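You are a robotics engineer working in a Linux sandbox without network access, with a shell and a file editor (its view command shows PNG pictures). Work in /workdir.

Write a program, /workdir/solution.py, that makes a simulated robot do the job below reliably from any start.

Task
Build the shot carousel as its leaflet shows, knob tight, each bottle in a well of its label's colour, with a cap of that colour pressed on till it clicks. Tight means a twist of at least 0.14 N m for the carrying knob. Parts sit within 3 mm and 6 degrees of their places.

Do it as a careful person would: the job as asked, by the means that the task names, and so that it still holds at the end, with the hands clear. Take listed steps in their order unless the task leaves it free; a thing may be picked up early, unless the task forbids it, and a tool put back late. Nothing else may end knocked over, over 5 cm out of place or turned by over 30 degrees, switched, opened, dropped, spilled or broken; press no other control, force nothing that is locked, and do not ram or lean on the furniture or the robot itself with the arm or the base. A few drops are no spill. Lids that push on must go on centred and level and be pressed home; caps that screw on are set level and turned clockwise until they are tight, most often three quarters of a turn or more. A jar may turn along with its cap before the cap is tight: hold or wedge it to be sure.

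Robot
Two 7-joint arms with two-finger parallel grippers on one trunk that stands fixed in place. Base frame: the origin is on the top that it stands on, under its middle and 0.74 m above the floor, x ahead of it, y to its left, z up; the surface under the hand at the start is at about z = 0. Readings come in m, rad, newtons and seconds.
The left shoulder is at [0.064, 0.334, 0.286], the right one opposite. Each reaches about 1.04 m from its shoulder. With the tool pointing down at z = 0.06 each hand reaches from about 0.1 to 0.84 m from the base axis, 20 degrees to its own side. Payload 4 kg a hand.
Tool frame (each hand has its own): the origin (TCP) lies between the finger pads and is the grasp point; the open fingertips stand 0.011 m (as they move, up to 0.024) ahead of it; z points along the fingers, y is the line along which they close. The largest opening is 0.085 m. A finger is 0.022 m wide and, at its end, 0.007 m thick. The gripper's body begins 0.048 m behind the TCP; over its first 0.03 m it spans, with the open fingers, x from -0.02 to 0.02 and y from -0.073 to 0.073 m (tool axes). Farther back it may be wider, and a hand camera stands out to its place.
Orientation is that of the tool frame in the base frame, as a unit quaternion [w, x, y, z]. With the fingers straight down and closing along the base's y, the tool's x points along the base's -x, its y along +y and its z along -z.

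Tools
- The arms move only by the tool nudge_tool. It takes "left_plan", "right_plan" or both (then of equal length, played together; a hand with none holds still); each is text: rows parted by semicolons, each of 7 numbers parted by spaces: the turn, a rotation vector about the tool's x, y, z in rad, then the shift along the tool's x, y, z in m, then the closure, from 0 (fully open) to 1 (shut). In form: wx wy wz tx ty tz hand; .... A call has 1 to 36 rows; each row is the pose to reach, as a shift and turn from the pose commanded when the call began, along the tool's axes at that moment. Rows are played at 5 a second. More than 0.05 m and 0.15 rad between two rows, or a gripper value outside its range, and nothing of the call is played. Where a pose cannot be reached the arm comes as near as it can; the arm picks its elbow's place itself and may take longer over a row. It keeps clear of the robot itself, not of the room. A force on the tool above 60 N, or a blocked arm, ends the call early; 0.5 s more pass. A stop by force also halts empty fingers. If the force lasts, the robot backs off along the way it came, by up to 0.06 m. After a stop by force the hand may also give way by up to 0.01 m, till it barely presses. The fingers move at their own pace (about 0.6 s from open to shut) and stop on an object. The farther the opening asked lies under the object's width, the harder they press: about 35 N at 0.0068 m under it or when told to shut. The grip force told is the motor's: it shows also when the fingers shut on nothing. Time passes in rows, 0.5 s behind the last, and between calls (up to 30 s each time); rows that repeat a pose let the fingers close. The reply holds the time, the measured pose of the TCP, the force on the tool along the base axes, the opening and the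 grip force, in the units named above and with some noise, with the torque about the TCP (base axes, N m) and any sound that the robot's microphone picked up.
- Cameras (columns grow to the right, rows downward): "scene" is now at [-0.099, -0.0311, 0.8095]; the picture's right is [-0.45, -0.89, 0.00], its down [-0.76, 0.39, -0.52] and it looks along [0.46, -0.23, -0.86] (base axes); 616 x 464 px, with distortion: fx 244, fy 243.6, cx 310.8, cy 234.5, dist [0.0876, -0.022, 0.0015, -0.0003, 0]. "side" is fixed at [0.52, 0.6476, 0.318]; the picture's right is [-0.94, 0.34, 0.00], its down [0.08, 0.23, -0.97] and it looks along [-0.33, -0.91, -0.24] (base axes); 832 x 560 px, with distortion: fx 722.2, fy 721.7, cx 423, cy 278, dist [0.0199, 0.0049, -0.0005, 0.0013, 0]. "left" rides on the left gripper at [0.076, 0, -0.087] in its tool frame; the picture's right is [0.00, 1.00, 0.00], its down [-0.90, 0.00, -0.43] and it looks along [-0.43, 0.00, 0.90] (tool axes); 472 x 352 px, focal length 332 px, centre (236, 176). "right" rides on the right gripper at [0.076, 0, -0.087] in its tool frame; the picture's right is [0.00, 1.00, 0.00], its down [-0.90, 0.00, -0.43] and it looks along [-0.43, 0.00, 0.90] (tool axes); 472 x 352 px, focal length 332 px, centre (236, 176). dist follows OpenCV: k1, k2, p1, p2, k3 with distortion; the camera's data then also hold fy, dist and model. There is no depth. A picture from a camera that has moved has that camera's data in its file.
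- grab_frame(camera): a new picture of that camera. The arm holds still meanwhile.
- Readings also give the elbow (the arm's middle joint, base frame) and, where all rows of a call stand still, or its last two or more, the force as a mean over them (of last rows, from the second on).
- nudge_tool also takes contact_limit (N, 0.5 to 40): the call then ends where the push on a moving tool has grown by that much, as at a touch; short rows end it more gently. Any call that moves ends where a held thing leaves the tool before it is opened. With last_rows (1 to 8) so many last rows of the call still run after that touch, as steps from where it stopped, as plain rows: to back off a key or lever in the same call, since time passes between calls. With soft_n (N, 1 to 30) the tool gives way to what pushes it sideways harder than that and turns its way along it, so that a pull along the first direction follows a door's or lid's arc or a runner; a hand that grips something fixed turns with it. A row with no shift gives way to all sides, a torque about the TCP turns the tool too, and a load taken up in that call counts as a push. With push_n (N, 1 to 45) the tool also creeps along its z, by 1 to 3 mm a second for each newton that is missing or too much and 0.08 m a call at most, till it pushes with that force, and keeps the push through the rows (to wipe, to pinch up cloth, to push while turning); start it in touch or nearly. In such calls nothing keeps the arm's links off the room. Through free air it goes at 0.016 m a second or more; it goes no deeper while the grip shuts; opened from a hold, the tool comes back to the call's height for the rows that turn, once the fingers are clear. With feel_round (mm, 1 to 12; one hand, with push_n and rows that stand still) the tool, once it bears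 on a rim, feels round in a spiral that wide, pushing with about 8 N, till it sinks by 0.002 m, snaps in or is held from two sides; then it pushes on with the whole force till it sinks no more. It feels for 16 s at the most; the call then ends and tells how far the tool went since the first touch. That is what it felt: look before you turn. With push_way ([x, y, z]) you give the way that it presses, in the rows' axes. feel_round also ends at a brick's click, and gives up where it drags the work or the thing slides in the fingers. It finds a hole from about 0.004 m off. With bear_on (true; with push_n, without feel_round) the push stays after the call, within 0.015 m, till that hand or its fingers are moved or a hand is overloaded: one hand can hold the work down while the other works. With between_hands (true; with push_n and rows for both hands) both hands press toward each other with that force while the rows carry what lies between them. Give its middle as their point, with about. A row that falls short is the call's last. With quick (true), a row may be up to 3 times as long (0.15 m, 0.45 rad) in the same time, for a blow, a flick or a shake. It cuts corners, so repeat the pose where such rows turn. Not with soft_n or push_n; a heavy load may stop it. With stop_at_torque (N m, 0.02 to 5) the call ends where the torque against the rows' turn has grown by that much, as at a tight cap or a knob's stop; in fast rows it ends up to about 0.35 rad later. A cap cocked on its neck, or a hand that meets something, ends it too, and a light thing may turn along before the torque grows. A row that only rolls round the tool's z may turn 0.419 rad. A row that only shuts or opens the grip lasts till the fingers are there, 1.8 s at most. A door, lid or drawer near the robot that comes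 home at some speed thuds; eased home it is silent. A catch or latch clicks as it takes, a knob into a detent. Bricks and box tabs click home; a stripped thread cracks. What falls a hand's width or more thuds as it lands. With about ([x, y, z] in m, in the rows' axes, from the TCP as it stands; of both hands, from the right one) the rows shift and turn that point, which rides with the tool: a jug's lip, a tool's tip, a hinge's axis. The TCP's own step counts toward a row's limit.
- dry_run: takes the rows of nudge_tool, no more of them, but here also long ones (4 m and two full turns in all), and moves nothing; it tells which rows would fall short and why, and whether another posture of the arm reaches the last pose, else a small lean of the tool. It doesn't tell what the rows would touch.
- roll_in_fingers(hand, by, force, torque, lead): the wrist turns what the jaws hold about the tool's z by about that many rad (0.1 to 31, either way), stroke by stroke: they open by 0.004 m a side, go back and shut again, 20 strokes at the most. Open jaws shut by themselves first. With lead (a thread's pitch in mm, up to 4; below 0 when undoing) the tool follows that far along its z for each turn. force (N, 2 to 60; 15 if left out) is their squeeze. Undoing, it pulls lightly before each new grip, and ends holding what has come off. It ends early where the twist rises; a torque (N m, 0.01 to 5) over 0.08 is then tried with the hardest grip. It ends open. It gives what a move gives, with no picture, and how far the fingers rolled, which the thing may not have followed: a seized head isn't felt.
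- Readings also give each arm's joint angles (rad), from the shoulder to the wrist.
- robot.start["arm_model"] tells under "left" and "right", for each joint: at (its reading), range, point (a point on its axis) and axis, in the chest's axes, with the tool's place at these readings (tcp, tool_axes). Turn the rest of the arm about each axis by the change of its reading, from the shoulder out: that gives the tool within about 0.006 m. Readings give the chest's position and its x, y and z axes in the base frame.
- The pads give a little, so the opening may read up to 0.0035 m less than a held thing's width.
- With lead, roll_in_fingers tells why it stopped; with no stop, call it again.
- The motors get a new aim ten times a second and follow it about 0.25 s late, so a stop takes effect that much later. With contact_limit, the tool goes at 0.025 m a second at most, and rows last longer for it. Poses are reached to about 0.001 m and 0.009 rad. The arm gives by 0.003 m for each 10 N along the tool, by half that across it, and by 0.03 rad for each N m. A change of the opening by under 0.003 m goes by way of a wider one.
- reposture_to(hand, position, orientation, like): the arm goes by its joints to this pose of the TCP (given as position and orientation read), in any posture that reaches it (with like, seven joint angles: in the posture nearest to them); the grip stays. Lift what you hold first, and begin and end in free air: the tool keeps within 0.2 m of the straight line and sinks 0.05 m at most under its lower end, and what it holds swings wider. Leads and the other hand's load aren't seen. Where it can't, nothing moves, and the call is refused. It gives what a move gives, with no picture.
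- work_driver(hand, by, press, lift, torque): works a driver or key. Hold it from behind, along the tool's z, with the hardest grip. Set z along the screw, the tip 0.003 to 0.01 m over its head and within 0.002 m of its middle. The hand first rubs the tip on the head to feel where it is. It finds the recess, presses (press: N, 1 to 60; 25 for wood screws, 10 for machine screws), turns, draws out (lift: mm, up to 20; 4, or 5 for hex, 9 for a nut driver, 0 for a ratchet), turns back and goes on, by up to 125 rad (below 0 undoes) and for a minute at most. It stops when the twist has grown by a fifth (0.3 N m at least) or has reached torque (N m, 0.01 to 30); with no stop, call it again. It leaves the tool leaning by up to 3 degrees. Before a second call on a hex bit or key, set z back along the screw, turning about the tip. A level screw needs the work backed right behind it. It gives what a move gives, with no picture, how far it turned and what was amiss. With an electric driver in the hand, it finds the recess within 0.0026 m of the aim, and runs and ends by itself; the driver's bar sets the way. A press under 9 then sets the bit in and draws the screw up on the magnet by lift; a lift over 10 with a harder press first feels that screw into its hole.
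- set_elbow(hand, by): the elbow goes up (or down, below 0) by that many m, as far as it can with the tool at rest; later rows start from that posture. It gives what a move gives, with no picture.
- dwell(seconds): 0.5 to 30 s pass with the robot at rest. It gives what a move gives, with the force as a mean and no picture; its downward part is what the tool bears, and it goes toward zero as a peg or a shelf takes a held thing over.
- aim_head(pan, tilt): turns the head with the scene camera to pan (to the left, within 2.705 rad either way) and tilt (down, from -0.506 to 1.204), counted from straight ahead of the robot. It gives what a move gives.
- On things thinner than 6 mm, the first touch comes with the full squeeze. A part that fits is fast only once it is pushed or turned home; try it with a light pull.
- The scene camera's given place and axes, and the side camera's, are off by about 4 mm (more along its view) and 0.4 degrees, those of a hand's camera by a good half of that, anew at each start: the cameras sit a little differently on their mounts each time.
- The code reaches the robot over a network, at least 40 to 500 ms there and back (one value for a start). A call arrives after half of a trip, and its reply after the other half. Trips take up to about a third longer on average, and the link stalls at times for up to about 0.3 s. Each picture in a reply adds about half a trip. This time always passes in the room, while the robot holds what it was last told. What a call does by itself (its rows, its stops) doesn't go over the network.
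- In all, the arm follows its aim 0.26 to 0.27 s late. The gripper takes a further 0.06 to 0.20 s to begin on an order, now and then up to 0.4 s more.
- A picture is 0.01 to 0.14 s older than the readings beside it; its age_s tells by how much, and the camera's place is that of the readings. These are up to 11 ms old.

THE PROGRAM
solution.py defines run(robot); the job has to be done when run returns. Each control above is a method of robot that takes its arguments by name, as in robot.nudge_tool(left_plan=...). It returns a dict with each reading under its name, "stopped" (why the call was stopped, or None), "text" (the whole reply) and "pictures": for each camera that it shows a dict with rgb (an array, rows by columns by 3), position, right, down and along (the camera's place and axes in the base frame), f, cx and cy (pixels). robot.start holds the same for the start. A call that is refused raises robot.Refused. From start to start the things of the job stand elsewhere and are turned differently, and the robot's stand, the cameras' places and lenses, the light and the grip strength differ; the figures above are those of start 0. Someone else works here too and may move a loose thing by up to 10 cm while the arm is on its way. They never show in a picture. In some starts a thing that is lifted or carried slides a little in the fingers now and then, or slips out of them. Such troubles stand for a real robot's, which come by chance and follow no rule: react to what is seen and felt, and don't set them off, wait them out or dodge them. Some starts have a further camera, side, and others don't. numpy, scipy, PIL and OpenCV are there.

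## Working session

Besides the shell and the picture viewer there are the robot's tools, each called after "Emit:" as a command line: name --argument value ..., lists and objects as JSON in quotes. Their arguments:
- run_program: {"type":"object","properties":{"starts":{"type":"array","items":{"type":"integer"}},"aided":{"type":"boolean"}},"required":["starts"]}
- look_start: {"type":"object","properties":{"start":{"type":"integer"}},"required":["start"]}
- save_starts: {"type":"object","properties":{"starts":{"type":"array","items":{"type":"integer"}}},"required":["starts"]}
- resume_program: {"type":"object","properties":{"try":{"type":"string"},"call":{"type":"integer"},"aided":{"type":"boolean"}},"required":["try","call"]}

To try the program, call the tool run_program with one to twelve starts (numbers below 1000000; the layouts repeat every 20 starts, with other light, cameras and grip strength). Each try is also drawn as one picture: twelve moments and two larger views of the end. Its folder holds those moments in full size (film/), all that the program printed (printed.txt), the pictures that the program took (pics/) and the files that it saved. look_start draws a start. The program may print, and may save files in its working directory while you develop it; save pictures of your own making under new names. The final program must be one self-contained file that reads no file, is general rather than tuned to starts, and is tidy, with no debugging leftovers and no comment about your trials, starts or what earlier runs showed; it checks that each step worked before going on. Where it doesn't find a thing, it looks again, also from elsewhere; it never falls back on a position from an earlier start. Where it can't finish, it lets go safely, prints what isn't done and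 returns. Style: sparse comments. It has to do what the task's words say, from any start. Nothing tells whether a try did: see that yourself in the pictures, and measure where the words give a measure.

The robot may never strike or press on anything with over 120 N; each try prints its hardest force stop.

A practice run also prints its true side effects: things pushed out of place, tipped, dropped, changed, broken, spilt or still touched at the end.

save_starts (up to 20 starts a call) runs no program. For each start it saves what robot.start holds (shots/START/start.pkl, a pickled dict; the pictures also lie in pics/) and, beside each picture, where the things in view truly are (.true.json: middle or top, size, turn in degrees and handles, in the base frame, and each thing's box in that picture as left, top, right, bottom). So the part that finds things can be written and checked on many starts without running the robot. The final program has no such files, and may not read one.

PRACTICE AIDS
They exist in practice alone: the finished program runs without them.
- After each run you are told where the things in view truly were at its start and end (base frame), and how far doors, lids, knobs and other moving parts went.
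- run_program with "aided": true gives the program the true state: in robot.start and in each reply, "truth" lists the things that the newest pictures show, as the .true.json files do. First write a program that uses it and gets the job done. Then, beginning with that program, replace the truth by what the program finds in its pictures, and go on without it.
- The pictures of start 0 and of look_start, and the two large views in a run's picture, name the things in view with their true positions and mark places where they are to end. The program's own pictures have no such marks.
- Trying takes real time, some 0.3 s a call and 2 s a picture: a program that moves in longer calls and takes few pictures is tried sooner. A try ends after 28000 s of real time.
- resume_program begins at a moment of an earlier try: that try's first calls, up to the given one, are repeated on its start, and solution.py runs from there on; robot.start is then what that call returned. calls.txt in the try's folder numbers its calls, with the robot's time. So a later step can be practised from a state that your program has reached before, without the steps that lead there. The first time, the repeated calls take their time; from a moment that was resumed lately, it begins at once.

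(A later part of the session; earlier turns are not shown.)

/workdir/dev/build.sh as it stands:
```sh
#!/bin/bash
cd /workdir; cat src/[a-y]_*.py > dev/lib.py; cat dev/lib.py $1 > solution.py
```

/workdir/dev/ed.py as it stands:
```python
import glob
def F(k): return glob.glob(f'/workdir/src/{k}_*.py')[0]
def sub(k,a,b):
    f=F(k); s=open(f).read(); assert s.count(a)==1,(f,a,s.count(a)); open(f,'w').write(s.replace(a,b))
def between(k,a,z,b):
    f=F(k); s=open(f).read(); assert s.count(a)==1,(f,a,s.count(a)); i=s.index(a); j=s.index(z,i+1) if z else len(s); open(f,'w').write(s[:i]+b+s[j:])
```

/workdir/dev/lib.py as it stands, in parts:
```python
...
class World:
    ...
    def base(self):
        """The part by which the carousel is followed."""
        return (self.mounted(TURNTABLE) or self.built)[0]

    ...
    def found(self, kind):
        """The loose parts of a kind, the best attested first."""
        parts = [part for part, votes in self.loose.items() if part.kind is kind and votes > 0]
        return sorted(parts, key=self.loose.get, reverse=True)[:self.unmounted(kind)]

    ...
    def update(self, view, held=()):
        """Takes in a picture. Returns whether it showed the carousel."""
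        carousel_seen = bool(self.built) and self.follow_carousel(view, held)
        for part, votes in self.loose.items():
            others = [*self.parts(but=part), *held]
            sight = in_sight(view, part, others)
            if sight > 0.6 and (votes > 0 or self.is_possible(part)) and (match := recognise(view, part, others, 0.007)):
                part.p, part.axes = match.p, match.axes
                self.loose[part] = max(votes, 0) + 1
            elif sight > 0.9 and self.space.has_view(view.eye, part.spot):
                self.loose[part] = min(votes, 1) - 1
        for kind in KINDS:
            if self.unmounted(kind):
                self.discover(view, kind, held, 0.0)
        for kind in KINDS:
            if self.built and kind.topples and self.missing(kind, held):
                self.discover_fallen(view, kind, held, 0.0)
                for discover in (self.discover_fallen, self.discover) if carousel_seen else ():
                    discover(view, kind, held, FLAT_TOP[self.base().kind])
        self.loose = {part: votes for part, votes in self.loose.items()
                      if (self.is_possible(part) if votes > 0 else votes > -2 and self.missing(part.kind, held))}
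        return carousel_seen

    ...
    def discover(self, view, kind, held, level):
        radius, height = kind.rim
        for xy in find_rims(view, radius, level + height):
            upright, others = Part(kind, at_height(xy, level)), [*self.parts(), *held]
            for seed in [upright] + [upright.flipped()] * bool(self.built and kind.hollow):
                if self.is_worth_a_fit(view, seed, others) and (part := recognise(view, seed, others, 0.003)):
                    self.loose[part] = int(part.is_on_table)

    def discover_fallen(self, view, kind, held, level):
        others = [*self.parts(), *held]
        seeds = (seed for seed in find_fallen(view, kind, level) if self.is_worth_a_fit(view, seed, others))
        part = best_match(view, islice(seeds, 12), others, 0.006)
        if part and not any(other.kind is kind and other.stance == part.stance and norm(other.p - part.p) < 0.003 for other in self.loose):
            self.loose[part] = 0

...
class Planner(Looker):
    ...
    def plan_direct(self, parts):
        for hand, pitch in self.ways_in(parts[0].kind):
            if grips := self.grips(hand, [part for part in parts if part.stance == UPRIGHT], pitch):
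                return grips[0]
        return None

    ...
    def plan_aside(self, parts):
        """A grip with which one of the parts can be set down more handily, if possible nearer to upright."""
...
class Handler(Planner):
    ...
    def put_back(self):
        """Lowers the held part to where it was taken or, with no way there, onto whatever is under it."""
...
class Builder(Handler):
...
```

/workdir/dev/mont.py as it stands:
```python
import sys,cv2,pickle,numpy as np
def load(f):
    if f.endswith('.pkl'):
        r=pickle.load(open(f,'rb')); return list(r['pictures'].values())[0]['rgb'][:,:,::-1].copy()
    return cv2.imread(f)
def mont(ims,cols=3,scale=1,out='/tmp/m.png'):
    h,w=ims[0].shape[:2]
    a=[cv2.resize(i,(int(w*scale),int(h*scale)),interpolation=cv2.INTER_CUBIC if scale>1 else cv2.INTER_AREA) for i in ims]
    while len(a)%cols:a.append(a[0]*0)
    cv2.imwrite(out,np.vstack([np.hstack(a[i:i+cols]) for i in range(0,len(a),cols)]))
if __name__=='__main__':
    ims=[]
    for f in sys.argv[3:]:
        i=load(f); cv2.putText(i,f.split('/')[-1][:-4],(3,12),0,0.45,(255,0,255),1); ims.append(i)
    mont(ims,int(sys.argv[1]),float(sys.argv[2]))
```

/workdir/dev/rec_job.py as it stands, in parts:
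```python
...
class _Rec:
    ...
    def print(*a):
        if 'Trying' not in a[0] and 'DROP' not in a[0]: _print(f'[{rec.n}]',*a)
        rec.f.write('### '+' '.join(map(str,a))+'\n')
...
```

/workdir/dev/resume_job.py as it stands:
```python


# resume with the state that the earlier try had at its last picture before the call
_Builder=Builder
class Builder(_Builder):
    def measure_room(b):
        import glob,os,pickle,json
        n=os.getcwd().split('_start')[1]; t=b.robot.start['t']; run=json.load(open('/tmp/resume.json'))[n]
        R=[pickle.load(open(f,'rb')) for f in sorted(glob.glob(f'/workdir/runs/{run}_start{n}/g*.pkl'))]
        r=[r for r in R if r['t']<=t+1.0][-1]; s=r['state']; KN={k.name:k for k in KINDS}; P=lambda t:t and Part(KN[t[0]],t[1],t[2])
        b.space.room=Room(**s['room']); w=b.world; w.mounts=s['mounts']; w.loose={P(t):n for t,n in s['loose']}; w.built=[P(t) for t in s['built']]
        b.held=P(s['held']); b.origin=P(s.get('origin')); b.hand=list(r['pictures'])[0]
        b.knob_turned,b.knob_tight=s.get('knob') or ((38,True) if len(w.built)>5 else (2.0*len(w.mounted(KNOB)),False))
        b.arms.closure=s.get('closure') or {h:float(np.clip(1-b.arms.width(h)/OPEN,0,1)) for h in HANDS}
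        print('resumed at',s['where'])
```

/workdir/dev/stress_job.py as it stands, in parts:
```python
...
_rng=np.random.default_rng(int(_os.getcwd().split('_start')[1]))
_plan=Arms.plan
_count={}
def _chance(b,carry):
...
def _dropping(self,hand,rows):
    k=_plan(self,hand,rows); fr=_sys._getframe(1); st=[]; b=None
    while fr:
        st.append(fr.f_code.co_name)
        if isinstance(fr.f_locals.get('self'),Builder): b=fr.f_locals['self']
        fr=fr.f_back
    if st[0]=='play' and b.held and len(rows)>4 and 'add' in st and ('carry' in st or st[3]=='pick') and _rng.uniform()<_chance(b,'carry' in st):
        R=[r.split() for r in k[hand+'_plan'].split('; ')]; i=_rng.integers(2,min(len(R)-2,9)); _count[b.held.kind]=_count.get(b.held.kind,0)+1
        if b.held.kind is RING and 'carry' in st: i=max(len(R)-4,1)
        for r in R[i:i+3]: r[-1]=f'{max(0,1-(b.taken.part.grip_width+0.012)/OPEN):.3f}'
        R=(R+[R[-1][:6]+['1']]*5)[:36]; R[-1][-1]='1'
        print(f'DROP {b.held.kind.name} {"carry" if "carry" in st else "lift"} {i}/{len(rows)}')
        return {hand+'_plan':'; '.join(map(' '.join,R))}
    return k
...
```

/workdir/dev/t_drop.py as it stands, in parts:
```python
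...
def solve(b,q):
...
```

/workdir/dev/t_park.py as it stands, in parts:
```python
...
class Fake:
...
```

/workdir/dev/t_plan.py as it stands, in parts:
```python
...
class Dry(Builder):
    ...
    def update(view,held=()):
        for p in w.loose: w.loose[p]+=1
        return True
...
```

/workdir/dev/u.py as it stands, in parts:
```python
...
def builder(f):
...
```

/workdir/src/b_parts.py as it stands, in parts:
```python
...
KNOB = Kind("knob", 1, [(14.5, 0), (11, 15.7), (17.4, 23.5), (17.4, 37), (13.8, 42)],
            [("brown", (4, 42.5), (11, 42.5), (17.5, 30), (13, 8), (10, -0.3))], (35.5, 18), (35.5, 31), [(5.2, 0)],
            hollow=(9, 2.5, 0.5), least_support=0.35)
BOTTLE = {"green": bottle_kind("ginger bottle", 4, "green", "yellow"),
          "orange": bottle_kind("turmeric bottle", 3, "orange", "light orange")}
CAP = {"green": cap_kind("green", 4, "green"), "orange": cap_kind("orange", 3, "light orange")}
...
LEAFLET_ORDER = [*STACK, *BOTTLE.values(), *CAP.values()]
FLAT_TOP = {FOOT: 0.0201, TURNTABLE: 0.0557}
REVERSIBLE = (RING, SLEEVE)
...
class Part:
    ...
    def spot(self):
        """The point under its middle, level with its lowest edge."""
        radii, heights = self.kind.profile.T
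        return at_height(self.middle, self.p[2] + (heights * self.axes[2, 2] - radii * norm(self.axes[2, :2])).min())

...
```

```bash
cd /workdir && kill -- -$(cat /tmp/bash_jobs.1000/eae5f94e96cf/pid); PYTHONPATH=dev python3 - <<'E'
from ed import *
sub('g','''                for discover in (self.discover_fallen, self.discover) if carousel_seen else ():
                    discover(view, kind, held, FLAT_TOP[self.base().kind])
''','''                if carousel_seen and kind not in CAP.values():
                    self.discover_fallen(view, kind, held, FLAT_TOP[self.base().kind])
                if carousel_seen and kind in REVERSIBLE:
                    self.discover(view, kind, held, FLAT_TOP[self.base().kind])
''')
E
cat > /tmp/a.py <<'E'
from u import *
for run,first in [('027_start71',162),('026_start60',89),('026_start75',86),('027_start72',88)]:
    fs=[f for f in sorted(glob.glob(f'runs/{run}/g*.pkl')) if int(f[-8:-4])>=first][:5]
    b=builder(fs[0]); b.held=None; w=b.world; kind=next(filter(w.unmounted,LEAFLET_ORDER))
    for f in fs:
        w.update(builder(f).view)
        print(f[5:],[(k.spot.round(3).tolist(),k.stance,n) for k,n in w.loose.items() if k.kind is kind])
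    ks=w.found(kind)
    if ks:
        g=b.plan_direct(ks) or b.plan_aside(ks); print('   ',g and (g.hand,g.pose,g.lift))
E
dev/py /tmp/a.py; time dev/py dev/t_plan.py
```

```text
027_start71/g0162.pkl [([0.34, 0.06, -0.0], 1, 0), ([0.145, 0.099, 0.0], 1, 0), ([0.01, 0.132, -0.0], 0, 0), ([0.293, 0.07, 0.056], 1, 0)]
027_start71/g0166.pkl [([0.34, 0.06, -0.0], 1, 0), ([0.145, 0.099, 0.0], 1, -1), ([0.01, 0.132, -0.0], 0, -1), ([0.293, 0.07, 0.056], 1, 0)]
027_start71/g0170.pkl [([0.34, 0.06, -0.0], 1, 0), ([0.293, 0.07, 0.056], 1, 0)]
027_start71/g0174.pkl [([0.293, 0.071, 0.056], 1, 1)]
027_start71/g0178.pkl [([0.294, 0.069, 0.056], 1, 2)]
    ('right', Pose(p=array([0.2937, 0.0688, 0.1033]), yaw=np.float64(3.141592653589793), pitch=0.0), array([ 0.    , -0.    ,  0.1293]))
026_start60/g0089.pkl [([0.217, -0.156, 0.02], 1, 0)]
026_start60/g0095.pkl [([0.217, -0.155, 0.02], 1, 1)]
026_start60/g0099.pkl [([0.217, -0.155, 0.02], 1, 1)]
026_start60/g0103.pkl [([0.217, -0.155, 0.02], 1, 1)]
026_start60/g0107.pkl [([0.218, -0.156, 0.02], 1, 2)]
    ('left', Pose(p=array([ 0.2177, -0.156 ,  0.0448]), yaw=np.float64(1.0471975511965976), pitch=-0.2), array([0.    , 0.    , 0.1649]))
026_start75/g0086.pkl [([0.371, -0.326, 0.02], 1, 0)]
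026_start75/g0092.pkl [([0.37, -0.326, 0.02], 1, 1)]
026_start75/g0096.pkl [([0.37, -0.326, 0.02], 1, 0)]
026_start75/g0100.pkl [([0.371, -0.326, 0.02], 1, 1)]
026_start75/g0104.pkl [([0.37, -0.326, 0.02], 1, 2)]
    ('right', Pose(p=array([ 0.3706, -0.3261,  0.0448]), yaw=np.float64(1.0471975511965976), pitch=-0.2), array([0.    , 0.    , 0.1649]))
027_start72/g0088.pkl []
027_start72/g0095.pkl [([0.422, 0.047, 0.0], 1, 1)]
027_start72/g0099.pkl []
027_start72/g0104.pkl []
027_start72/g0108.pkl []
0: be:l tu:l sl:l kn:l(1.6,2.1) gi:r gi:r gi:r-0.2 gi:r0.6>s1 gi:l tu:r tu:r-0.2 tu:r0.6>s1 tu:l gr:l gr:r gr:l-0.2 gr:r0.6>s1 gr:l-0.2 or:r or:r-0.2 or:r>s1 or:l-0.2 24s sim 573 rp10 x0 ref3
1: be:r tu:r>s1 tu:r-0.2 sl:r kn:l(1.8,1.9) gi:l gi:l gi:r gi:r tu:r tu:r tu:r gr:r gr:r gr:l gr:l or:l or:l or:r-0.2 8s sim 416 rp4 x0 ref0
2: be:l tu:l sl:l gi:l gi:r gi:r gi:r tu:r tu:r tu:l0.2 gr:l gr:r gr:r or:r or:r 8s sim 329 rp3 x0 ref3
3: be:r kn:r>s1 sl:r>s1 tu:l sl:r kn:r(2.0,1.7) gi:r gi:r gi:l gi:l-0.2 tu:l tu:r tu:r gr:r gr:l gr:l gr:l-0.4>s1 gr:l or:l or:r or:l0.2 11s sim 466 rp3 x0 ref0
4: be:l tu:l sl:l gi:l gi:l gi:r gi:r tu:r tu:r tu:r-0.2 gr:r gr:r gr:l or:l or:r 7s sim 333 rp4 x0 ref0
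5: be:r tu:r-0.2 sl:r kn:r(1.7,2.0) gi:r gi:r gi:r gi:r tu:r tu:r tu:r gr:r gr:r gr:r-0.2 gr:r0.2 or:r or:l or:l-0.2 7s sim 370 rp3 x0 ref0
6: be:r gr:r>s1 tu:r sl:r gi:r gi:r gi:l gi:l-0.4 tu:l tu:r tu:r gr:r gr:r gr:r-0.4 or:l or:l0.6>s1 or:l 12s sim 365 rp2 x0 ref0
7: be:r tu:r sl:r gi:r gi:r gi:r-0.2 gi:r0.4 tu:r tu:r tu:r gr:l gr:l-0.2 gr:r-0.2 or:l or:l0.2 10s sim 329 rp2 x0 ref0
8: be:l or:r>s1 tu:r sl:r kn:r(1.4,2.3) gi:r gi:r gi:r gi:r-0.2 tu:r tu:r tu:r-0.2 gr:r gr:l gr:l gr:r-0.2 or:r or:r or:r 8s sim 406 rp3 x0 ref0
9: be:l or:l>s1 tu:l sl:l gi:l gi:l gi:r gi:r tu:r tu:r tu:l gr:l gr:l-0.2 gr:l0.2 or:l or:l 9s sim 337 rp3 x0 ref0
10: be:r gr:r>s1 tu:r sl:r gi:r gi:r gi:r gi:r tu:r tu:r tu:l gr:l gr:l gr:r or:r or:r 7s sim 332 rp3 x0 ref2
11: be:r tu:l sl:r gi:r gi:r gi:r gi:r-0.2 tu:r tu:r tu:l-0.2 gr:l gr:l gr:r or:l or:r0.6>s1 or:l 11s sim 339 rp0 x0 ref0
12: be:r tu:r>s1 kn:r>s1 tu:r sl:l kn:r(1.7,2.0) gi:r gi:r gi:l gi:l0.2 tu:l tu:r tu:r-0.2 gr:r gr:r gr:r gr:r-0.2 or:r or:l or:r-0.2 9s sim 454 rp4 x0 ref1
13: be:r sl:r>s1 tu:r sl:r gi:r gi:r gi:r gi:r tu:r tu:r tu:r gr:l gr:l-0.2 gr:r-0.2 or:r or:l-0.2 9s sim 325 rp0 x0 ref0
14: be:l tu:l>s1 tu:r-0.2 sl:r kn:r(1.8,1.9) gi:r gi:r gi:l0.2 gi:r0.6>s1 gi:r tu:r tu:r tu:r gr:r gr:r gr:r gr:l0.2 or:l or:l-0.2 or:l-0.4 10s sim 468 rp9 x0 ref1
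15: be:r kn:r>s1 tu:r sl:r kn:r(1.6,2.1) gi:r gi:r gi:r gi:r0.4 tu:r tu:r tu:r0.4 gr:r gr:r gr:r-0.2 gr:r0.2 or:r or:r or:r0.2 7s sim 396 rp1 x0 ref0
16: be:r gi:r>s1 tu:r-0.2 sl:r kn:l-0.2>s1 kn:l(1.3,2.4) gi:l gi:r gi:r gi:l0.4 tu:l tu:r tu:r gr:r gr:l gr:r-0.4 gr:l0.4 or:l or:l or:r-0.2 10s sim 477 rp7 x0 ref4
17: be:r tu:r sl:l gi:l gi:r gi:r gi:r tu:r tu:l tu:r-0.2 gr:r gr:l gr:r0.8>s1 gr:l or:r or:r0.6>s1 or:l 14s sim 398 rp3 x0 ref2
18: be:r tu:r sl:r kn:r(1.8,1.9) gi:r gi:r gi:l gi:r0.4 tu:r tu:l tu:r0.4 gr:l gr:l-0.2 gr:l-0.2 gr:r-0.2 or:r or:r or:r 7s sim 382 rp0 x0 ref0
19: be:l gi:r>s1 or:r>s1 tu:r-0.2 sl:r gi:r gi:r gi:r gi:r-0.2 tu:r tu:r tu:r0.6>s1 tu:r gr:r gr:r gr:l or:l or:l 9s sim 362 rp1 x0 ref0
real	1m45.028s
user	3m19.453s
sys	0m0.225s
```

```bash
cd /workdir; time dev/py dev/t_drop.py "range(160)" v > /tmp/drop.out; grep -c . /tmp/drop.out; grep '!\|FAIL\| of ' /tmp/drop.out | cut -c1-250
```

```text
161
ok   !there is no way to the !there is no way to the gi:r0.4>s0 gi:r-0.8>s1 | 37 ginger bottle s0 [0.11 0.05] car 0.22 room 0.28 stand 0.07 14s
FAIL gi:l0.2>s1 gr:l0.2>s1 gr:l0.2>s1 gr:l0.2>s1 gr:l0.2>s1 gr:l0.2>s1 gr:l0.2>s1 gr:l0.2>s1 gr:l0.2>s1 gr:l0.2>s1 gr:l0.2>s1 gr:l0.2>s1 gr:l0.2>s1 gr:l0.2>s1 | 74 ginger bottle s0 [ 0.16 -0.34] car 0.46 room 0.08 stand 0.05 115s
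ok   tu:r>s0 !there is no way to the !there is no way to the tu:r0.8>s1 | 125 turmeric bottle s0 [0.15 0.06] car 0.19 room 0.32 stand 0.10 9s
ok   tu:r>s0 !there is no way to the !there is no way to the tu:r0.8>s1 | 145 turmeric bottle s0 [0.18 0.05] car 0.16 room 0.29 stand 0.13 7s
159 of 160 [74]
real	6m15.616s
user	12m16.034s
sys	0m1.534s
```

```bash
cd /workdir && cat > /tmp/a.py <<'E'
from t_drop import *
b0=builder('runs/027_start70/g0321.pkl'); b0.world.update(b0.view)
st=dict(b0.robot.start); st.update({k:v for k,v in b0.arms.reading.items() if k!='pictures'})
b=Dry(Fake(st)); b.space.room=b0.space.room; w=b.world; w.loose=b0.world.loose; w.built=b0.world.built
def update(view,held=()):
    for p in w.loose: w.loose[p]+=1
    return True
w.update=update
print(solve(b,w.found(KNOB)[0]),b.robot.log)
E
time dev/py /tmp/a.py
cat > dev/stress2_job.py <<'E'


# practice only: drops bottles over the carousel; ends early
def _chance(b,carry):
    return 1.0*(carry and b.held.kind in BOTTLE.values() and sum(_count.values())<3)
def _row(n): return max(1,n-_rng.integers(3,7))
_nd=Builder.not_done
def _not_done(s): return [] if len(s.world.built)>=7 else _nd(s)
Builder.not_done=_not_done
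_sd=Builder.set_down
def _set_down(s):
    Builder.set_down=_sd; print('DROP put_back'); s.put_back()
Builder.set_down=_set_down
E
sed -i 's/i=_rng.integers(2,min(len(R)-2,9))/i=_row(len(R))/; s/^_count={}/_count={}\ndef _row(n): return _rng.integers(2,min(n-2,9))/' dev/stress_job.py; dev/build.sh "dev/rec_job.py dev/stress_job.py dev/stress2_job.py"
```

```text
ok   kn:l-1.0>s1 kn:r-0.2>s1 ['r10', 'RP0', 'l28', 'l21', 'l1', 'l8', 'LP2', 'l5', 'l6', 'l1', 'l6', 'REFUSED', 'REFUSED', 'REFUSED', 'REFUSED', 'LP18', 'l16', 'LP0', 'r22', 'r21', 'r1', 'r7', 'r26', 'r6', 'r1', 'r6']
real	0m36.151s
user	0m35.608s
sys	0m0.920s
```

Emit:
run_program --starts '[81,82,83,84,85,87,88,89]'

```text
start 81: the program ran to its end; ended at 841 s after 418 calls; force stops 0; side effects: none; picture: runs/028_start81/film.png
truly, at the start (base frame, m): carousel foot middle [0.299, 0.115, 0.075], turned -86.0 degrees; bearing ring middle [0.436, 0.169, 0.006], turned -80.0 degrees; day turntable middle [0.244, 0.337, 0.027], turned -81.0 degrees; ginger shot bottle middle [0.127, 0.097, 0.042], turned 143.0 degrees; turmeric shot bottle middle [0.115, -0.07, 0.042], turned 89.0 degrees; ginger shot bottle middle [0.28, -0.139, 0.042], turned -79.0 degrees; turmeric shot bottle middle [0.326, -0.013, 0.042], turned 80.0 degrees; ginger shot bottle middle [0.442, -0.27, 0.042], turned 31.0 degrees; turmeric shot bottle middle [0.521, -0.19, 0.042], turned 45.0 degrees; ginger shot bottle middle [0.32, -0.323, 0.042], turned -90.0 degrees; column sleeve middle [0.447, -0.182, 0.025], turned 141.0 degrees; green shot cap middle [0.131, -0.169, 0.009], turned 114.0 degrees; orange shot cap middle [0.361, -0.1, 0.009], turned -173.0 degrees; green shot cap middle [0.211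, -0.142, 0.009], turned 35.0 degrees; orange shot cap middle [0.17, 0.014, 0.009], turned 57.0 degrees; green shot cap middle [0.235, -0.057, 0.009], turned 30.0 degrees
truly, at the end (base frame, m): carousel foot middle [0.299, 0.115, 0.075], turned -86.0 degrees; bearing ring middle [0.298, 0.115, 0.026], turned -113.0 degrees; day turntable middle [0.299, 0.115, 0.059], turned -95.0 degrees; ginger shot bottle middle [0.353, 0.082, 0.08], turned -12.0 degrees; turmeric shot bottle middle [0.115, -0.07, 0.042], turned 89.0 degrees; ginger shot bottle middle [0.268, -0.167, 0.018], turned -5.0 degrees; turmeric shot bottle middle [0.198, -0.267, 0.042], turned 80.0 degrees; ginger shot bottle middle [0.255, 0.07, 0.08], turned 60.0 degrees; turmeric shot bottle middle [0.521, -0.19, 0.042], turned 45.0 degrees; ginger shot bottle middle [0.348, -0.068, 0.018], turned 102.0 degrees; column sleeve middle [0.3, 0.115, 0.111], turned -172.0 degrees; green shot cap middle [0.131, -0.169, 0.009], turned 114.0 degrees; orange shot cap middle [0.361, -0.1, 0.009], turned -173.0 degrees; green shot cap middle [0.211, -0.142, 0.009], turned 35.0 degrees; orange shot cap middle [0.17, 0.014, 0.009], turned 57.0 degrees; green shot cap middle [0.235, -0.057, 0.009], turned 30.0 degrees
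[418] The carousel is built.
real 1153 cpu 63

start 82: the program ran to its end; ended at 690 s after 391 calls; force stops 0; side effects: none; picture: runs/028_start82/film.png
truly, at the start (base frame, m): carousel foot middle [0.328, 0.07, 0.075], turned -87.0 degrees; bearing ring middle [0.466, 0.292, 0.006], turned -99.0 degrees; day turntable middle [0.309, 0.273, 0.027], turned -90.0 degrees; ginger shot bottle middle [0.382, -0.277, 0.042], turned 89.0 degrees; turmeric shot bottle middle [0.079, -0.208, 0.042], turned 108.0 degrees; ginger shot bottle middle [0.297, -0.21, 0.042], turned 82.0 degrees; turmeric shot bottle middle [0.369, -0.136, 0.042], turned -170.0 degrees; ginger shot bottle middle [0.331, -0.067, 0.042], turned 159.0 degrees; turmeric shot bottle middle [0.572, -0.313, 0.042], turned -157.0 degrees; ginger shot bottle middle [0.446, -0.208, 0.042], turned -161.0 degrees; column sleeve middle [0.453, 0.153, 0.025], turned 80.0 degrees; green shot cap middle [0.602, -0.227, 0.009], turned 105.0 degrees; orange shot cap middle [0.23, -0.069, 0.009], turned -58.0 degrees; green shot cap middle [0.393, -0.377, 0.009], turned 68.0 degrees; orange shot cap middle [0.192, -0.015, 0.009], turned -92.0 degrees; green shot cap middle [0.214, -0.197, 0.009], turned -179.0 degrees
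truly, at the end (base frame, m): carousel foot middle [0.328, 0.07, 0.075], turned -87.0 degrees; bearing ring middle [0.328, 0.07, 0.026], turned -140.0 degrees; day turntable middle [0.328, 0.071, 0.059], turned -134.0 degrees; ginger shot bottle middle [0.388, -0.116, 0.018], turned -144.0 degrees; turmeric shot bottle middle [0.079, -0.208, 0.042], turned 108.0 degrees; ginger shot bottle middle [0.266, 0.062, 0.08], turned 127.0 degrees; turmeric shot bottle middle [0.369, -0.15, 0.042], turned -124.0 degrees; ginger shot bottle middle [0.318, -0.079, 0.018], turned 146.0 degrees; turmeric shot bottle middle [0.572, -0.313, 0.042], turned -157.0 degrees; ginger shot bottle middle [0.382, 0.105, 0.08], turned -134.0 degrees; column sleeve middle [0.328, 0.071, 0.111], turned 44.0 degrees; green shot cap middle [0.602, -0.227, 0.009], turned 105.0 degrees; orange shot cap middle [0.23, -0.069, 0.009], turned -58.0 degrees; green shot cap middle [0.393, -0.377, 0.009], turned 68.0 degrees; orange shot cap middle [0.192, -0.015, 0.009], turned -92.0 degrees; green shot cap middle [0.214, -0.197, 0.009], turned -179.0 degrees
[391] The carousel is built.
real 1005 cpu 60

start 83: the program ran to its end; ended at 745 s after 403 calls; force stops 0; side effects: none; picture: runs/028_start83/film.png
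truly, at the start (base frame, m): carousel foot middle [0.35, 0.069, 0.075], turned -95.0 degrees; bearing ring middle [0.475, 0.185, 0.006], turned -90.0 degrees; day turntable middle [0.321, 0.298, 0.027], turned -89.0 degrees; ginger shot bottle middle [0.175, 0.02, 0.042], turned -171.0 degrees; turmeric shot bottle middle [0.307, -0.331, 0.042], turned 72.0 degrees; ginger shot bottle middle [0.25, -0.202, 0.042], turned 79.0 degrees; turmeric shot bottle middle [0.421, -0.235, 0.042], turned 171.0 degrees; ginger shot bottle middle [0.153, -0.118, 0.042], turned 95.0 degrees; turmeric shot bottle middle [0.417, -0.086, 0.042], turned -24.0 degrees; ginger shot bottle middle [0.428, -0.371, 0.042], turned -110.0 degrees; column sleeve middle [0.36, -0.056, 0.025], turned 0.0 degrees; green shot cap middle [0.249, -0.129, 0.009], turned -72.0 degrees; orange shot cap middle [0.416, -0.164, 0.009], turned 122.0 degrees; green shot cap middle [0.357, -0.151, 0.009], turned 87.0 degrees; orange shot cap middle [0.086, -0.208, 0.009], turned 30.0 degrees; green shot cap middle [0.153, -0.203, 0.009], turned -99.0 degrees
truly, at the end (base frame, m): carousel foot middle [0.35, 0.07, 0.075], turned -95.0 degrees; bearing ring middle [0.35, 0.07, 0.026], turned -120.0 degrees; day turntable middle [0.35, 0.07, 0.059], turned -134.0 degrees; ginger shot bottle middle [0.194, 0.032, 0.018], turned -82.0 degrees; turmeric shot bottle middle [0.307, -0.331, 0.042], turned 72.0 degrees; ginger shot bottle middle [0.287, 0.062, 0.08], turned -11.0 degrees; turmeric shot bottle middle [0.421, -0.235, 0.042], turned 171.0 degrees; ginger shot bottle middle [0.301, -0.09, 0.018], turned -32.0 degrees; turmeric shot bottle middle [0.417, -0.088, 0.042], turned -25.0 degrees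; ginger shot bottle middle [0.371, 0.01, 0.08], turned 14.0 degrees; column sleeve middle [0.35, 0.07, 0.111], turned 48.0 degrees; green shot cap middle [0.248, -0.13, 0.009], turned -74.0 degrees; orange shot cap middle [0.416, -0.164, 0.009], turned 122.0 degrees; green shot cap middle [0.357, -0.151, 0.009], turned 87.0 degrees; orange shot cap middle [0.086, -0.208, 0.009], turned 30.0 degrees; green shot cap middle [0.153, -0.203, 0.009], turned -99.0 degrees
[403] The carousel is built.
real 1062 cpu 57

start 84: the program ran to its end; ended at 750 s after 412 calls; force stops 0; side effects: none; picture: runs/028_start84/film.png
truly, at the start (base frame, m): carousel foot middle [0.322, 0.088, 0.075], turned -93.0 degrees; bearing ring middle [0.496, 0.266, 0.006], turned -93.0 degrees; day turntable middle [0.328, 0.337, 0.027], turned -84.0 degrees; ginger shot bottle middle [0.418, -0.16, 0.042], turned 110.0 degrees; turmeric shot bottle middle [0.219, -0.05, 0.042], turned -90.0 degrees; ginger shot bottle middle [0.154, -0.08, 0.042], turned 57.0 degrees; turmeric shot bottle middle [0.575, -0.231, 0.042], turned -139.0 degrees; ginger shot bottle middle [0.325, -0.102, 0.042], turned -95.0 degrees; turmeric shot bottle middle [0.24, -0.211, 0.042], turned -71.0 degrees; ginger shot bottle middle [0.32, -0.173, 0.042], turned 32.0 degrees; column sleeve middle [0.452, 0.149, 0.025], turned 42.0 degrees; green shot cap middle [0.434, -0.245, 0.009], turned 63.0 degrees; orange shot cap middle [0.153, 0.143, 0.009], turned -33.0 degrees; green shot cap middle [0.084, -0.167, 0.009], turned 27.0 degrees; orange shot cap middle [0.482, -0.116, 0.009], turned -84.0 degrees; green shot cap middle [0.554, -0.16, 0.009], turned -34.0 degrees
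truly, at the end (base frame, m): carousel foot middle [0.323, 0.088, 0.075], turned -93.0 degrees; bearing ring middle [0.323, 0.088, 0.026], turned -13.0 degrees; day turntable middle [0.323, 0.088, 0.059], turned -111.0 degrees; ginger shot bottle middle [0.268, 0.057, 0.08], turned 155.0 degrees; turmeric shot bottle middle [0.219, -0.05, 0.042], turned -90.0 degrees; ginger shot bottle middle [0.497, -0.097, 0.018], turned -119.0 degrees; turmeric shot bottle middle [0.575, -0.231, 0.042], turned -139.0 degrees; ginger shot bottle middle [0.402, -0.062, 0.018], turned -174.0 degrees; turmeric shot bottle middle [0.24, -0.211, 0.042], turned -71.0 degrees; ginger shot bottle middle [0.367, 0.043, 0.08], turned 178.0 degrees; column sleeve middle [0.323, 0.088, 0.111], turned 16.0 degrees; green shot cap middle [0.434, -0.245, 0.009], turned 63.0 degrees; orange shot cap middle [0.153, 0.143, 0.009], turned -33.0 degrees; green shot cap middle [0.084, -0.167, 0.009], turned 27.0 degrees; orange shot cap middle [0.503, -0.22, 0.009], turned -56.0 degrees; green shot cap middle [0.554, -0.16, 0.009], turned -34.0 degrees
[412] The carousel is built.
real 1081 cpu 70

start 85: the program ran to its end; ended at 723 s after 369 calls; force stops 0; side effects: none; picture: runs/028_start85/film.png
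truly, at the start (base frame, m): carousel foot middle [0.341, 0.072, 0.075], turned 87.0 degrees; bearing ring middle [0.468, 0.113, 0.006], turned 83.0 degrees; day turntable middle [0.301, 0.292, 0.027], turned -6.0 degrees; ginger shot bottle middle [0.297, -0.059, 0.042], turned 15.0 degrees; turmeric shot bottle middle [0.185, 0.045, 0.042], turned 21.0 degrees; ginger shot bottle middle [0.069, -0.067, 0.042], turned 147.0 degrees; turmeric shot bottle middle [0.412, -0.271, 0.042], turned 1.0 degrees; ginger shot bottle middle [0.654, -0.159, 0.042], turned -29.0 degrees; turmeric shot bottle middle [0.475, -0.012, 0.042], turned 19.0 degrees; ginger shot bottle middle [0.489, -0.077, 0.042], turned 57.0 degrees; column sleeve middle [0.366, -0.108, 0.025], turned 66.0 degrees; green shot cap middle [0.341, -0.165, 0.009], turned 147.0 degrees; orange shot cap middle [0.426, -0.168, 0.009], turned -40.0 degrees; green shot cap middle [0.224, -0.02, 0.009], turned 126.0 degrees; orange shot cap middle [0.193, -0.111, 0.009], turned 118.0 degrees; green shot cap middle [0.337, -0.23, 0.009], turned -57.0 degrees
truly, at the end (base frame, m): carousel foot middle [0.341, 0.072, 0.075], turned 87.0 degrees; bearing ring middle [0.341, 0.073, 0.026], turned 73.0 degrees; day turntable middle [0.341, 0.072, 0.059], turned -21.0 degrees; ginger shot bottle middle [0.318, 0.013, 0.08], turned 15.0 degrees; turmeric shot bottle middle [0.185, 0.045, 0.042], turned 21.0 degrees; ginger shot bottle middle [0.386, 0.115, 0.08], turned 131.0 degrees; turmeric shot bottle middle [0.412, -0.271, 0.042], turned 1.0 degrees; ginger shot bottle middle [0.289, 0.107, 0.08], turned 21.0 degrees; turmeric shot bottle middle [0.475, -0.012, 0.042], turned 19.0 degrees; ginger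 shot bottle middle [0.501, 0.143, 0.018], turned -119.0 degrees; column sleeve middle [0.341, 0.072, 0.111], turned 81.0 degrees; green shot cap middle [0.341, -0.165, 0.009], turned 147.0 degrees; orange shot cap middle [0.426, -0.168, 0.009], turned -40.0 degrees; green shot cap middle [0.224, -0.02, 0.009], turned 126.0 degrees; orange shot cap middle [0.193, -0.111, 0.009], turned 118.0 degrees; green shot cap middle [0.337, -0.23, 0.009], turned -57.0 degrees
[369] The carousel is built.
real 999 cpu 45

start 87: the program ran to its end; ended at 785 s after 429 calls; force stops 0; side effects: none; picture: runs/028_start87/film.png
truly, at the start (base frame, m): carousel foot middle [0.281, -0.048, 0.075], turned 6.0 degrees; bearing ring middle [0.391, 0.169, 0.006], turned 99.0 degrees; day turntable middle [0.219, 0.174, 0.027], turned -92.0 degrees; ginger shot bottle middle [0.277, -0.344, 0.042], turned 1.0 degrees; turmeric shot bottle middle [0.444, -0.453, 0.042], turned -34.0 degrees; ginger shot bottle middle [0.405, -0.234, 0.042], turned -40.0 degrees; turmeric shot bottle middle [0.389, -0.379, 0.042], turned -67.0 degrees; ginger shot bottle middle [0.409, -0.094, 0.042], turned -39.0 degrees; turmeric shot bottle middle [0.497, -0.114, 0.042], turned -68.0 degrees; ginger shot bottle middle [0.185, -0.378, 0.042], turned 26.0 degrees; column sleeve middle [0.409, -0.17, 0.025], turned 20.0 degrees; green shot cap middle [0.227, -0.182, 0.009], turned -109.0 degrees; orange shot cap middle [0.184, -0.301, 0.009], turned 176.0 degrees; green shot cap middle [0.259, -0.267, 0.009], turned 116.0 degrees; orange shot cap middle [0.127, -0.127, 0.009], turned -20.0 degrees; green shot cap middle [0.292, -0.437, 0.009], turned 137.0 degrees
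truly, at the end (base frame, m): carousel foot middle [0.281, -0.048, 0.075], turned 6.0 degrees; bearing ring middle [0.282, -0.048, 0.026], turned 50.0 degrees; day turntable middle [0.281, -0.048, 0.059], turned -111.0 degrees; ginger shot bottle middle [0.273, -0.252, 0.018], turned -155.0 degrees; turmeric shot bottle middle [0.444, -0.453, 0.042], turned -34.0 degrees; ginger shot bottle middle [0.512, -0.229, 0.018], turned 0.0 degrees; turmeric shot bottle middle [0.389, -0.379, 0.042], turned -67.0 degrees; ginger shot bottle middle [0.315, 0.003, 0.08], turned -10.0 degrees; turmeric shot bottle middle [0.497, -0.115, 0.042], turned -68.0 degrees; ginger shot bottle middle [0.324, -0.094, 0.08], turned 26.0 degrees; column sleeve middle [0.281, -0.048, 0.111], turned 37.0 degrees; green shot cap middle [0.227, -0.182, 0.009], turned -109.0 degrees; orange shot cap middle [0.184, -0.301, 0.009], turned 176.0 degrees; green shot cap middle [0.236, -0.277, 0.009], turned 119.0 degrees; orange shot cap middle [0.127, -0.127, 0.009], turned -20.0 degrees; green shot cap middle [0.292, -0.437, 0.009], turned 137.0 degrees
[429] The carousel is built.
real 1127 cpu 85

start 88: the program ran to its end; ended at 820 s after 406 calls; force stops 0; side effects: none; picture: runs/028_start88/film.png
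truly, at the start (base frame, m): carousel foot middle [0.339, 0.049, 0.075], turned -87.0 degrees; bearing ring middle [0.484, 0.301, 0.006], turned -161.0 degrees; day turntable middle [0.279, 0.285, 0.027], turned 83.0 degrees; ginger shot bottle middle [0.487, 0.139, 0.042], turned 138.0 degrees; turmeric shot bottle middle [0.407, -0.21, 0.042], turned -14.0 degrees; ginger shot bottle middle [0.141, 0.042, 0.042], turned -13.0 degrees; turmeric shot bottle middle [0.277, -0.232, 0.042], turned 121.0 degrees; ginger shot bottle middle [0.5, -0.073, 0.042], turned -177.0 degrees; turmeric shot bottle middle [0.418, -0.306, 0.042], turned 153.0 degrees; ginger shot bottle middle [0.277, -0.37, 0.042], turned -179.0 degrees; column sleeve middle [0.49, -0.169, 0.025], turned -65.0 degrees; green shot cap middle [0.292, -0.141, 0.009], turned -26.0 degrees; orange shot cap middle [0.485, 0.06, 0.009], turned -167.0 degrees; green shot cap middle [0.159, -0.212, 0.009], turned 45.0 degrees; orange shot cap middle [0.388, -0.09, 0.009], turned -73.0 degrees; green shot cap middle [0.213, -0.048, 0.009], turned -132.0 degrees
truly, at the end (base frame, m): carousel foot middle [0.339, 0.049, 0.075], turned -87.0 degrees; bearing ring middle [0.339, 0.049, 0.026], turned 156.0 degrees; day turntable middle [0.339, 0.049, 0.059], turned 70.0 degrees; ginger shot bottle middle [0.469, 0.049, 0.018], turned -165.0 degrees; turmeric shot bottle middle [0.407, -0.21, 0.042], turned -14.0 degrees; ginger shot bottle middle [0.147, 0.033, 0.018], turned -97.0 degrees; turmeric shot bottle middle [0.277, -0.232, 0.042], turned 121.0 degrees; ginger shot bottle middle [0.392, 0.082, 0.08], turned -151.0 degrees; turmeric shot bottle middle [0.418, -0.306, 0.042], turned 153.0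 degrees; ginger shot bottle middle [0.304, -0.005, 0.08], turned -44.0 degrees; column sleeve middle [0.339, 0.049, 0.111], turned -28.0 degrees; green shot cap middle [0.292, -0.141, 0.009], turned -26.0 degrees; orange shot cap middle [0.525, 0.021, 0.009], turned -76.0 degrees; green shot cap middle [0.159, -0.212, 0.009], turned 45.0 degrees; orange shot cap middle [0.388, -0.09, 0.009], turned -73.0 degrees; green shot cap middle [0.213, -0.048, 0.009], turned -132.0 degrees
[406] The carousel is built.
real 1121 cpu 54

start 89: the program ran to its end; ended at 1671 s after 877 calls; force stops 0; side effects: none; picture: runs/028_start89/film.png
truly, at the start (base frame, m): carousel foot middle [0.32, 0.107, 0.075], turned -92.0 degrees; bearing ring middle [0.49, 0.279, 0.006], turned -92.0 degrees; day turntable middle [0.325, 0.351, 0.027], turned -89.0 degrees; ginger shot bottle middle [0.244, -0.031, 0.042], turned 156.0 degrees; turmeric shot bottle middle [0.382, -0.109, 0.042], turned -172.0 degrees; ginger shot bottle middle [0.298, -0.279, 0.042], turned -87.0 degrees; turmeric shot bottle middle [0.445, -0.196, 0.042], turned 68.0 degrees; ginger shot bottle middle [0.47, -0.094, 0.042], turned 146.0 degrees; turmeric shot bottle middle [0.23, -0.183, 0.042], turned 19.0 degrees; ginger shot bottle middle [0.559, -0.199, 0.042], turned 91.0 degrees; column sleeve middle [0.498, 0.095, 0.025], turned 40.0 degrees; green shot cap middle [0.275, -0.114, 0.009], turned 115.0 degrees; orange shot cap middle [0.309, -0.013, 0.009], turned 109.0 degrees; green shot cap middle [0.062, -0.207, 0.009], turned -48.0 degrees; orange shot cap middle [0.12, -0.12, 0.009], turned -94.0 degrees; green shot cap middle [0.23, -0.264, 0.009], turned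 5.0 degrees
truly, at the end (base frame, m): carousel foot middle [0.32, 0.107, 0.075], turned -92.0 degrees; bearing ring middle [0.32, 0.107, 0.026], turned -138.0 degrees; day turntable middle [0.319, 0.108, 0.059], turned -135.0 degrees; ginger shot bottle middle [0.266, -0.064, 0.018], turned -145.0 degrees; turmeric shot bottle middle [0.419, -0.124, 0.042], turned -172.0 degrees; ginger shot bottle middle [0.385, -0.016, 0.018], turned -46.0 degrees; turmeric shot bottle middle [0.445, -0.196, 0.042], turned 68.0 degrees; ginger shot bottle middle [0.321, -0.079, 0.018], turned -133.0 degrees; turmeric shot bottle middle [0.23, -0.183, 0.042], turned 19.0 degrees; ginger shot bottle middle [0.341, 0.049, 0.08], turned 120.0 degrees; column sleeve middle [0.319, 0.108, 0.111], turned 23.0 degrees; green shot cap middle [0.461, -0.043, 0.009], turned 135.0 degrees; orange shot cap middle [0.161, -0.044, 0.009], turned 49.0 degrees; green shot cap middle [0.062, -0.207, 0.009], turned -48.0 degrees; orange shot cap middle [0.12, -0.12, 0.009], turned -94.0 degrees; green shot cap middle [0.23, -0.264, 0.009], turned 5.0 degrees
[874] Stopping: the same step keeps failing.
[877] Not done: 3 x ginger bottle not in place; 3 x turmeric bottle not in place; 4 x green cap not in place; 3 x orange cap not in place.
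real 2226 cpu 256
```

```bash
cd /workdir && dev/build.sh dev/rec_job.py; dev/ev 028 | cut -c1-1200; dev/lg 028_start89 330 880 170 | grep "reach_round/move\|let_go/grip\|###\|push/move" | sed 's/ E\[[^]]*\]//; s/ Tz[^ ]*//; s/ F\[[^]]*\]//' | awk '{$2=substr($2,length($2)-16); print}' | head -70
```

```text
81: 106 DROP put_back; 275 DROP ginger carry 2/5; 296 DROP ginger carry 1/7; 326 DROP ginger carry 7/12; 418 The carousel is built
82: 236 DROP ginger carry 2/7; 260 DROP ginger carry 6/11; 281 DROP ginger carry 4/10; 329 DROP put_back; 391 The carousel is built
83: 106 DROP put_back; 291 DROP ginger carry 3/6; 312 DROP ginger carry 4/8; 345 DROP ginger carry 8/13; 403 The carousel is built
84: 252 DROP ginger carry 3/6; 274 DROP ginger carry 6/9; 314 DROP ginger carry 2/8; 355 DROP put_back; 412 The carousel is built
85: 110 fingers did not close on turntable; 291 DROP ginger carry 5/8; 312 DROP ginger carry 14/19; 335 DROP ginger carry 4/10; 369 The carousel is built
87: 245 DROP ginger carry 1/6; 270 DROP ginger carry 2/8; 295 DROP ginger carry 4/8; 343 DROP put_back; 429 The carousel is built
88: 103 DROP put_back; 281 DROP ginger carry 2/7; 303 DROP ginger carry 2/6; 325 DROP ginger carry 2/7; 406 The carousel is built
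89: 99 DROP put_back; 266 DROP ginger carry 1/6; 292 DROP ginger carry 3/7; 320 DROP ginger carry 7/13; 874 Stopping: same step keeps failing; 877 Not done: 3 x ginger not in place; 3 x turmeric not in place; 4 x green cap not in place; 3 x orange cap not in place
359 /reach_round/move t681 r [557.8, -199.8, 91.5] w38.7
368 /step/let_go/grip t700 r [340.1, 47.0, 129.4] w32.6
378 /reach_round/move t726 l [273.0, -118.5, 27.8] w46.9
386 _spot/let_go/grip t743 l [440.4, -43.8, 27.8] w40.7
399 /reach_round/move t767 l [381.9, -108.5, 91.3] w39.0
407 _spot/let_go/grip t782 l [419.2, -123.8, 91.3] w32.8
415 /reach_round/move t799 l [438.9, -42.6, 28.4] w46.7
424 _spot/let_go/grip t815 l [458.8, -41.8, 28.2] w40.8
432 /reach_round/move t830 l [459.6, -42.5, 29.4] w46.8
440 _spot/let_go/grip t846 l [461.3, -46.5, 29.2] w41.1
448 /reach_round/move t861 l [460.5, -43.9, 28.4] w46.9
457 _spot/let_go/grip t877 l [459.0, -41.9, 27.7] w40.9
465 /reach_round/move t892 l [459.1, -42.0, 29.0] w46.8
473 _spot/let_go/grip t908 l [459.1, -42.4, 29.0] w40.7
481 /reach_round/move t923 l [459.9, -42.8, 28.7] w46.8
489 _spot/let_go/grip t938 l [460.1, -44.3, 28.4] w40.6
497 /reach_round/move t954 l [460.6, -44.0, 27.5] w46.8
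505 _spot/let_go/grip t969 l [459.3, -43.1, 28.2] w40.8
513 /reach_round/move t984 l [459.0, -43.7, 28.4] w46.6
523 _spot/let_go/grip t1001 l [460.1, -45.6, 27.9] w40.8
531 /reach_round/move t1016 l [459.8, -44.5, 27.2] w46.8
540 _spot/let_go/grip t1033 l [460.2, -43.7, 28.2] w40.6
548 /reach_round/move t1048 l [459.6, -43.2, 28.7] w46.9
558 _spot/let_go/grip t1065 l [458.3, -42.0, 27.8] w41.0
566 /reach_round/move t1080 l [459.3, -42.0, 27.6] w46.8
574 _spot/let_go/grip t1095 l [461.3, -44.8, 28.4] w40.6
582 /reach_round/move t1110 l [461.7, -44.3, 28.2] w46.9
590 _spot/let_go/grip t1126 l [460.1, -44.1, 28.0] w41.0
598 /reach_round/move t1141 l [460.3, -43.7, 28.3] w46.9
606 _spot/let_go/grip t1156 l [459.8, -43.9, 28.2] w40.8
614 /reach_round/move t1172 l [458.7, -43.6, 28.9] w46.7
623 _spot/let_go/grip t1188 l [459.3, -43.7, 28.3] w40.7
631 /reach_round/move t1203 l [459.8, -44.1, 28.1] w46.6
639 _spot/let_go/grip t1219 l [460.4, -44.6, 27.6] w40.7
647 /reach_round/move t1234 l [460.1, -43.1, 28.0] w46.7
656 _spot/let_go/grip t1250 l [459.9, -43.0, 28.2] w41.0
664 /reach_round/move t1265 l [459.6, -42.3, 28.7] w46.9
673 _spot/let_go/grip t1281 l [458.7, -42.4, 28.6] w40.4
681 /reach_round/move t1297 l [459.4, -42.2, 29.0] w46.9
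689 _spot/let_go/grip t1312 l [461.0, -43.8, 28.5] w41.9
697 /reach_round/move t1328 l [460.6, -44.1, 27.8] w47.8
705 _spot/let_go/grip t1344 l [459.9, -44.5, 27.9] w41.2
713 /reach_round/move t1360 l [459.9, -43.7, 27.9] w47.0
721 _spot/let_go/grip t1375 l [460.1, -44.3, 28.0] w41.3
729 /reach_round/move t1391 l [459.3, -44.0, 29.1] w47.0
737 _spot/let_go/grip t1407 l [460.1, -43.9, 28.7] w41.3
745 /reach_round/move t1422 l [460.1, -45.1, 28.2] w47.2
754 _spot/let_go/grip t1438 l [460.5, -44.9, 27.7] w41.1
762 /reach_round/move t1453 l [460.9, -43.8, 28.0] w47.2
772 _spot/let_go/grip t1470 l [459.8, -44.5, 28.2] w41.2
780 /reach_round/move t1486 l [460.6, -42.6, 28.0] w47.2
789 _spot/let_go/grip t1501 l [460.0, -43.4, 27.7] w41.2
797 /reach_round/move t1517 l [460.4, -43.4, 28.7] w47.2
805 _spot/let_go/grip t1533 l [460.4, -43.4, 28.4] w41.2
813 /reach_round/move t1549 l [460.3, -43.8, 28.5] w47.2
821 _spot/let_go/grip t1564 l [460.2, -44.0, 28.1] w41.2
829 /reach_round/move t1580 l [460.3, -42.7, 29.8] w47.2
838 _spot/let_go/grip t1595 l [459.0, -43.8, 28.0] w41.3
846 /reach_round/move t1611 l [459.9, -43.4, 28.8] w47.3
854 _spot/let_go/grip t1628 l [459.1, -43.1, 28.9] w41.3
862 /reach_round/move t1644 l [459.0, -42.0, 28.5] w47.2
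871 _spot/let_go/grip t1660 l [460.5, -43.2, 28.0] w41.3
### Stopping: the same step keeps failing.
### Not done: 3 x ginger bottle not in place; 3 x turmeric bottle not in place; 4 x green cap not in place; 3 x orange cap not in place.
```

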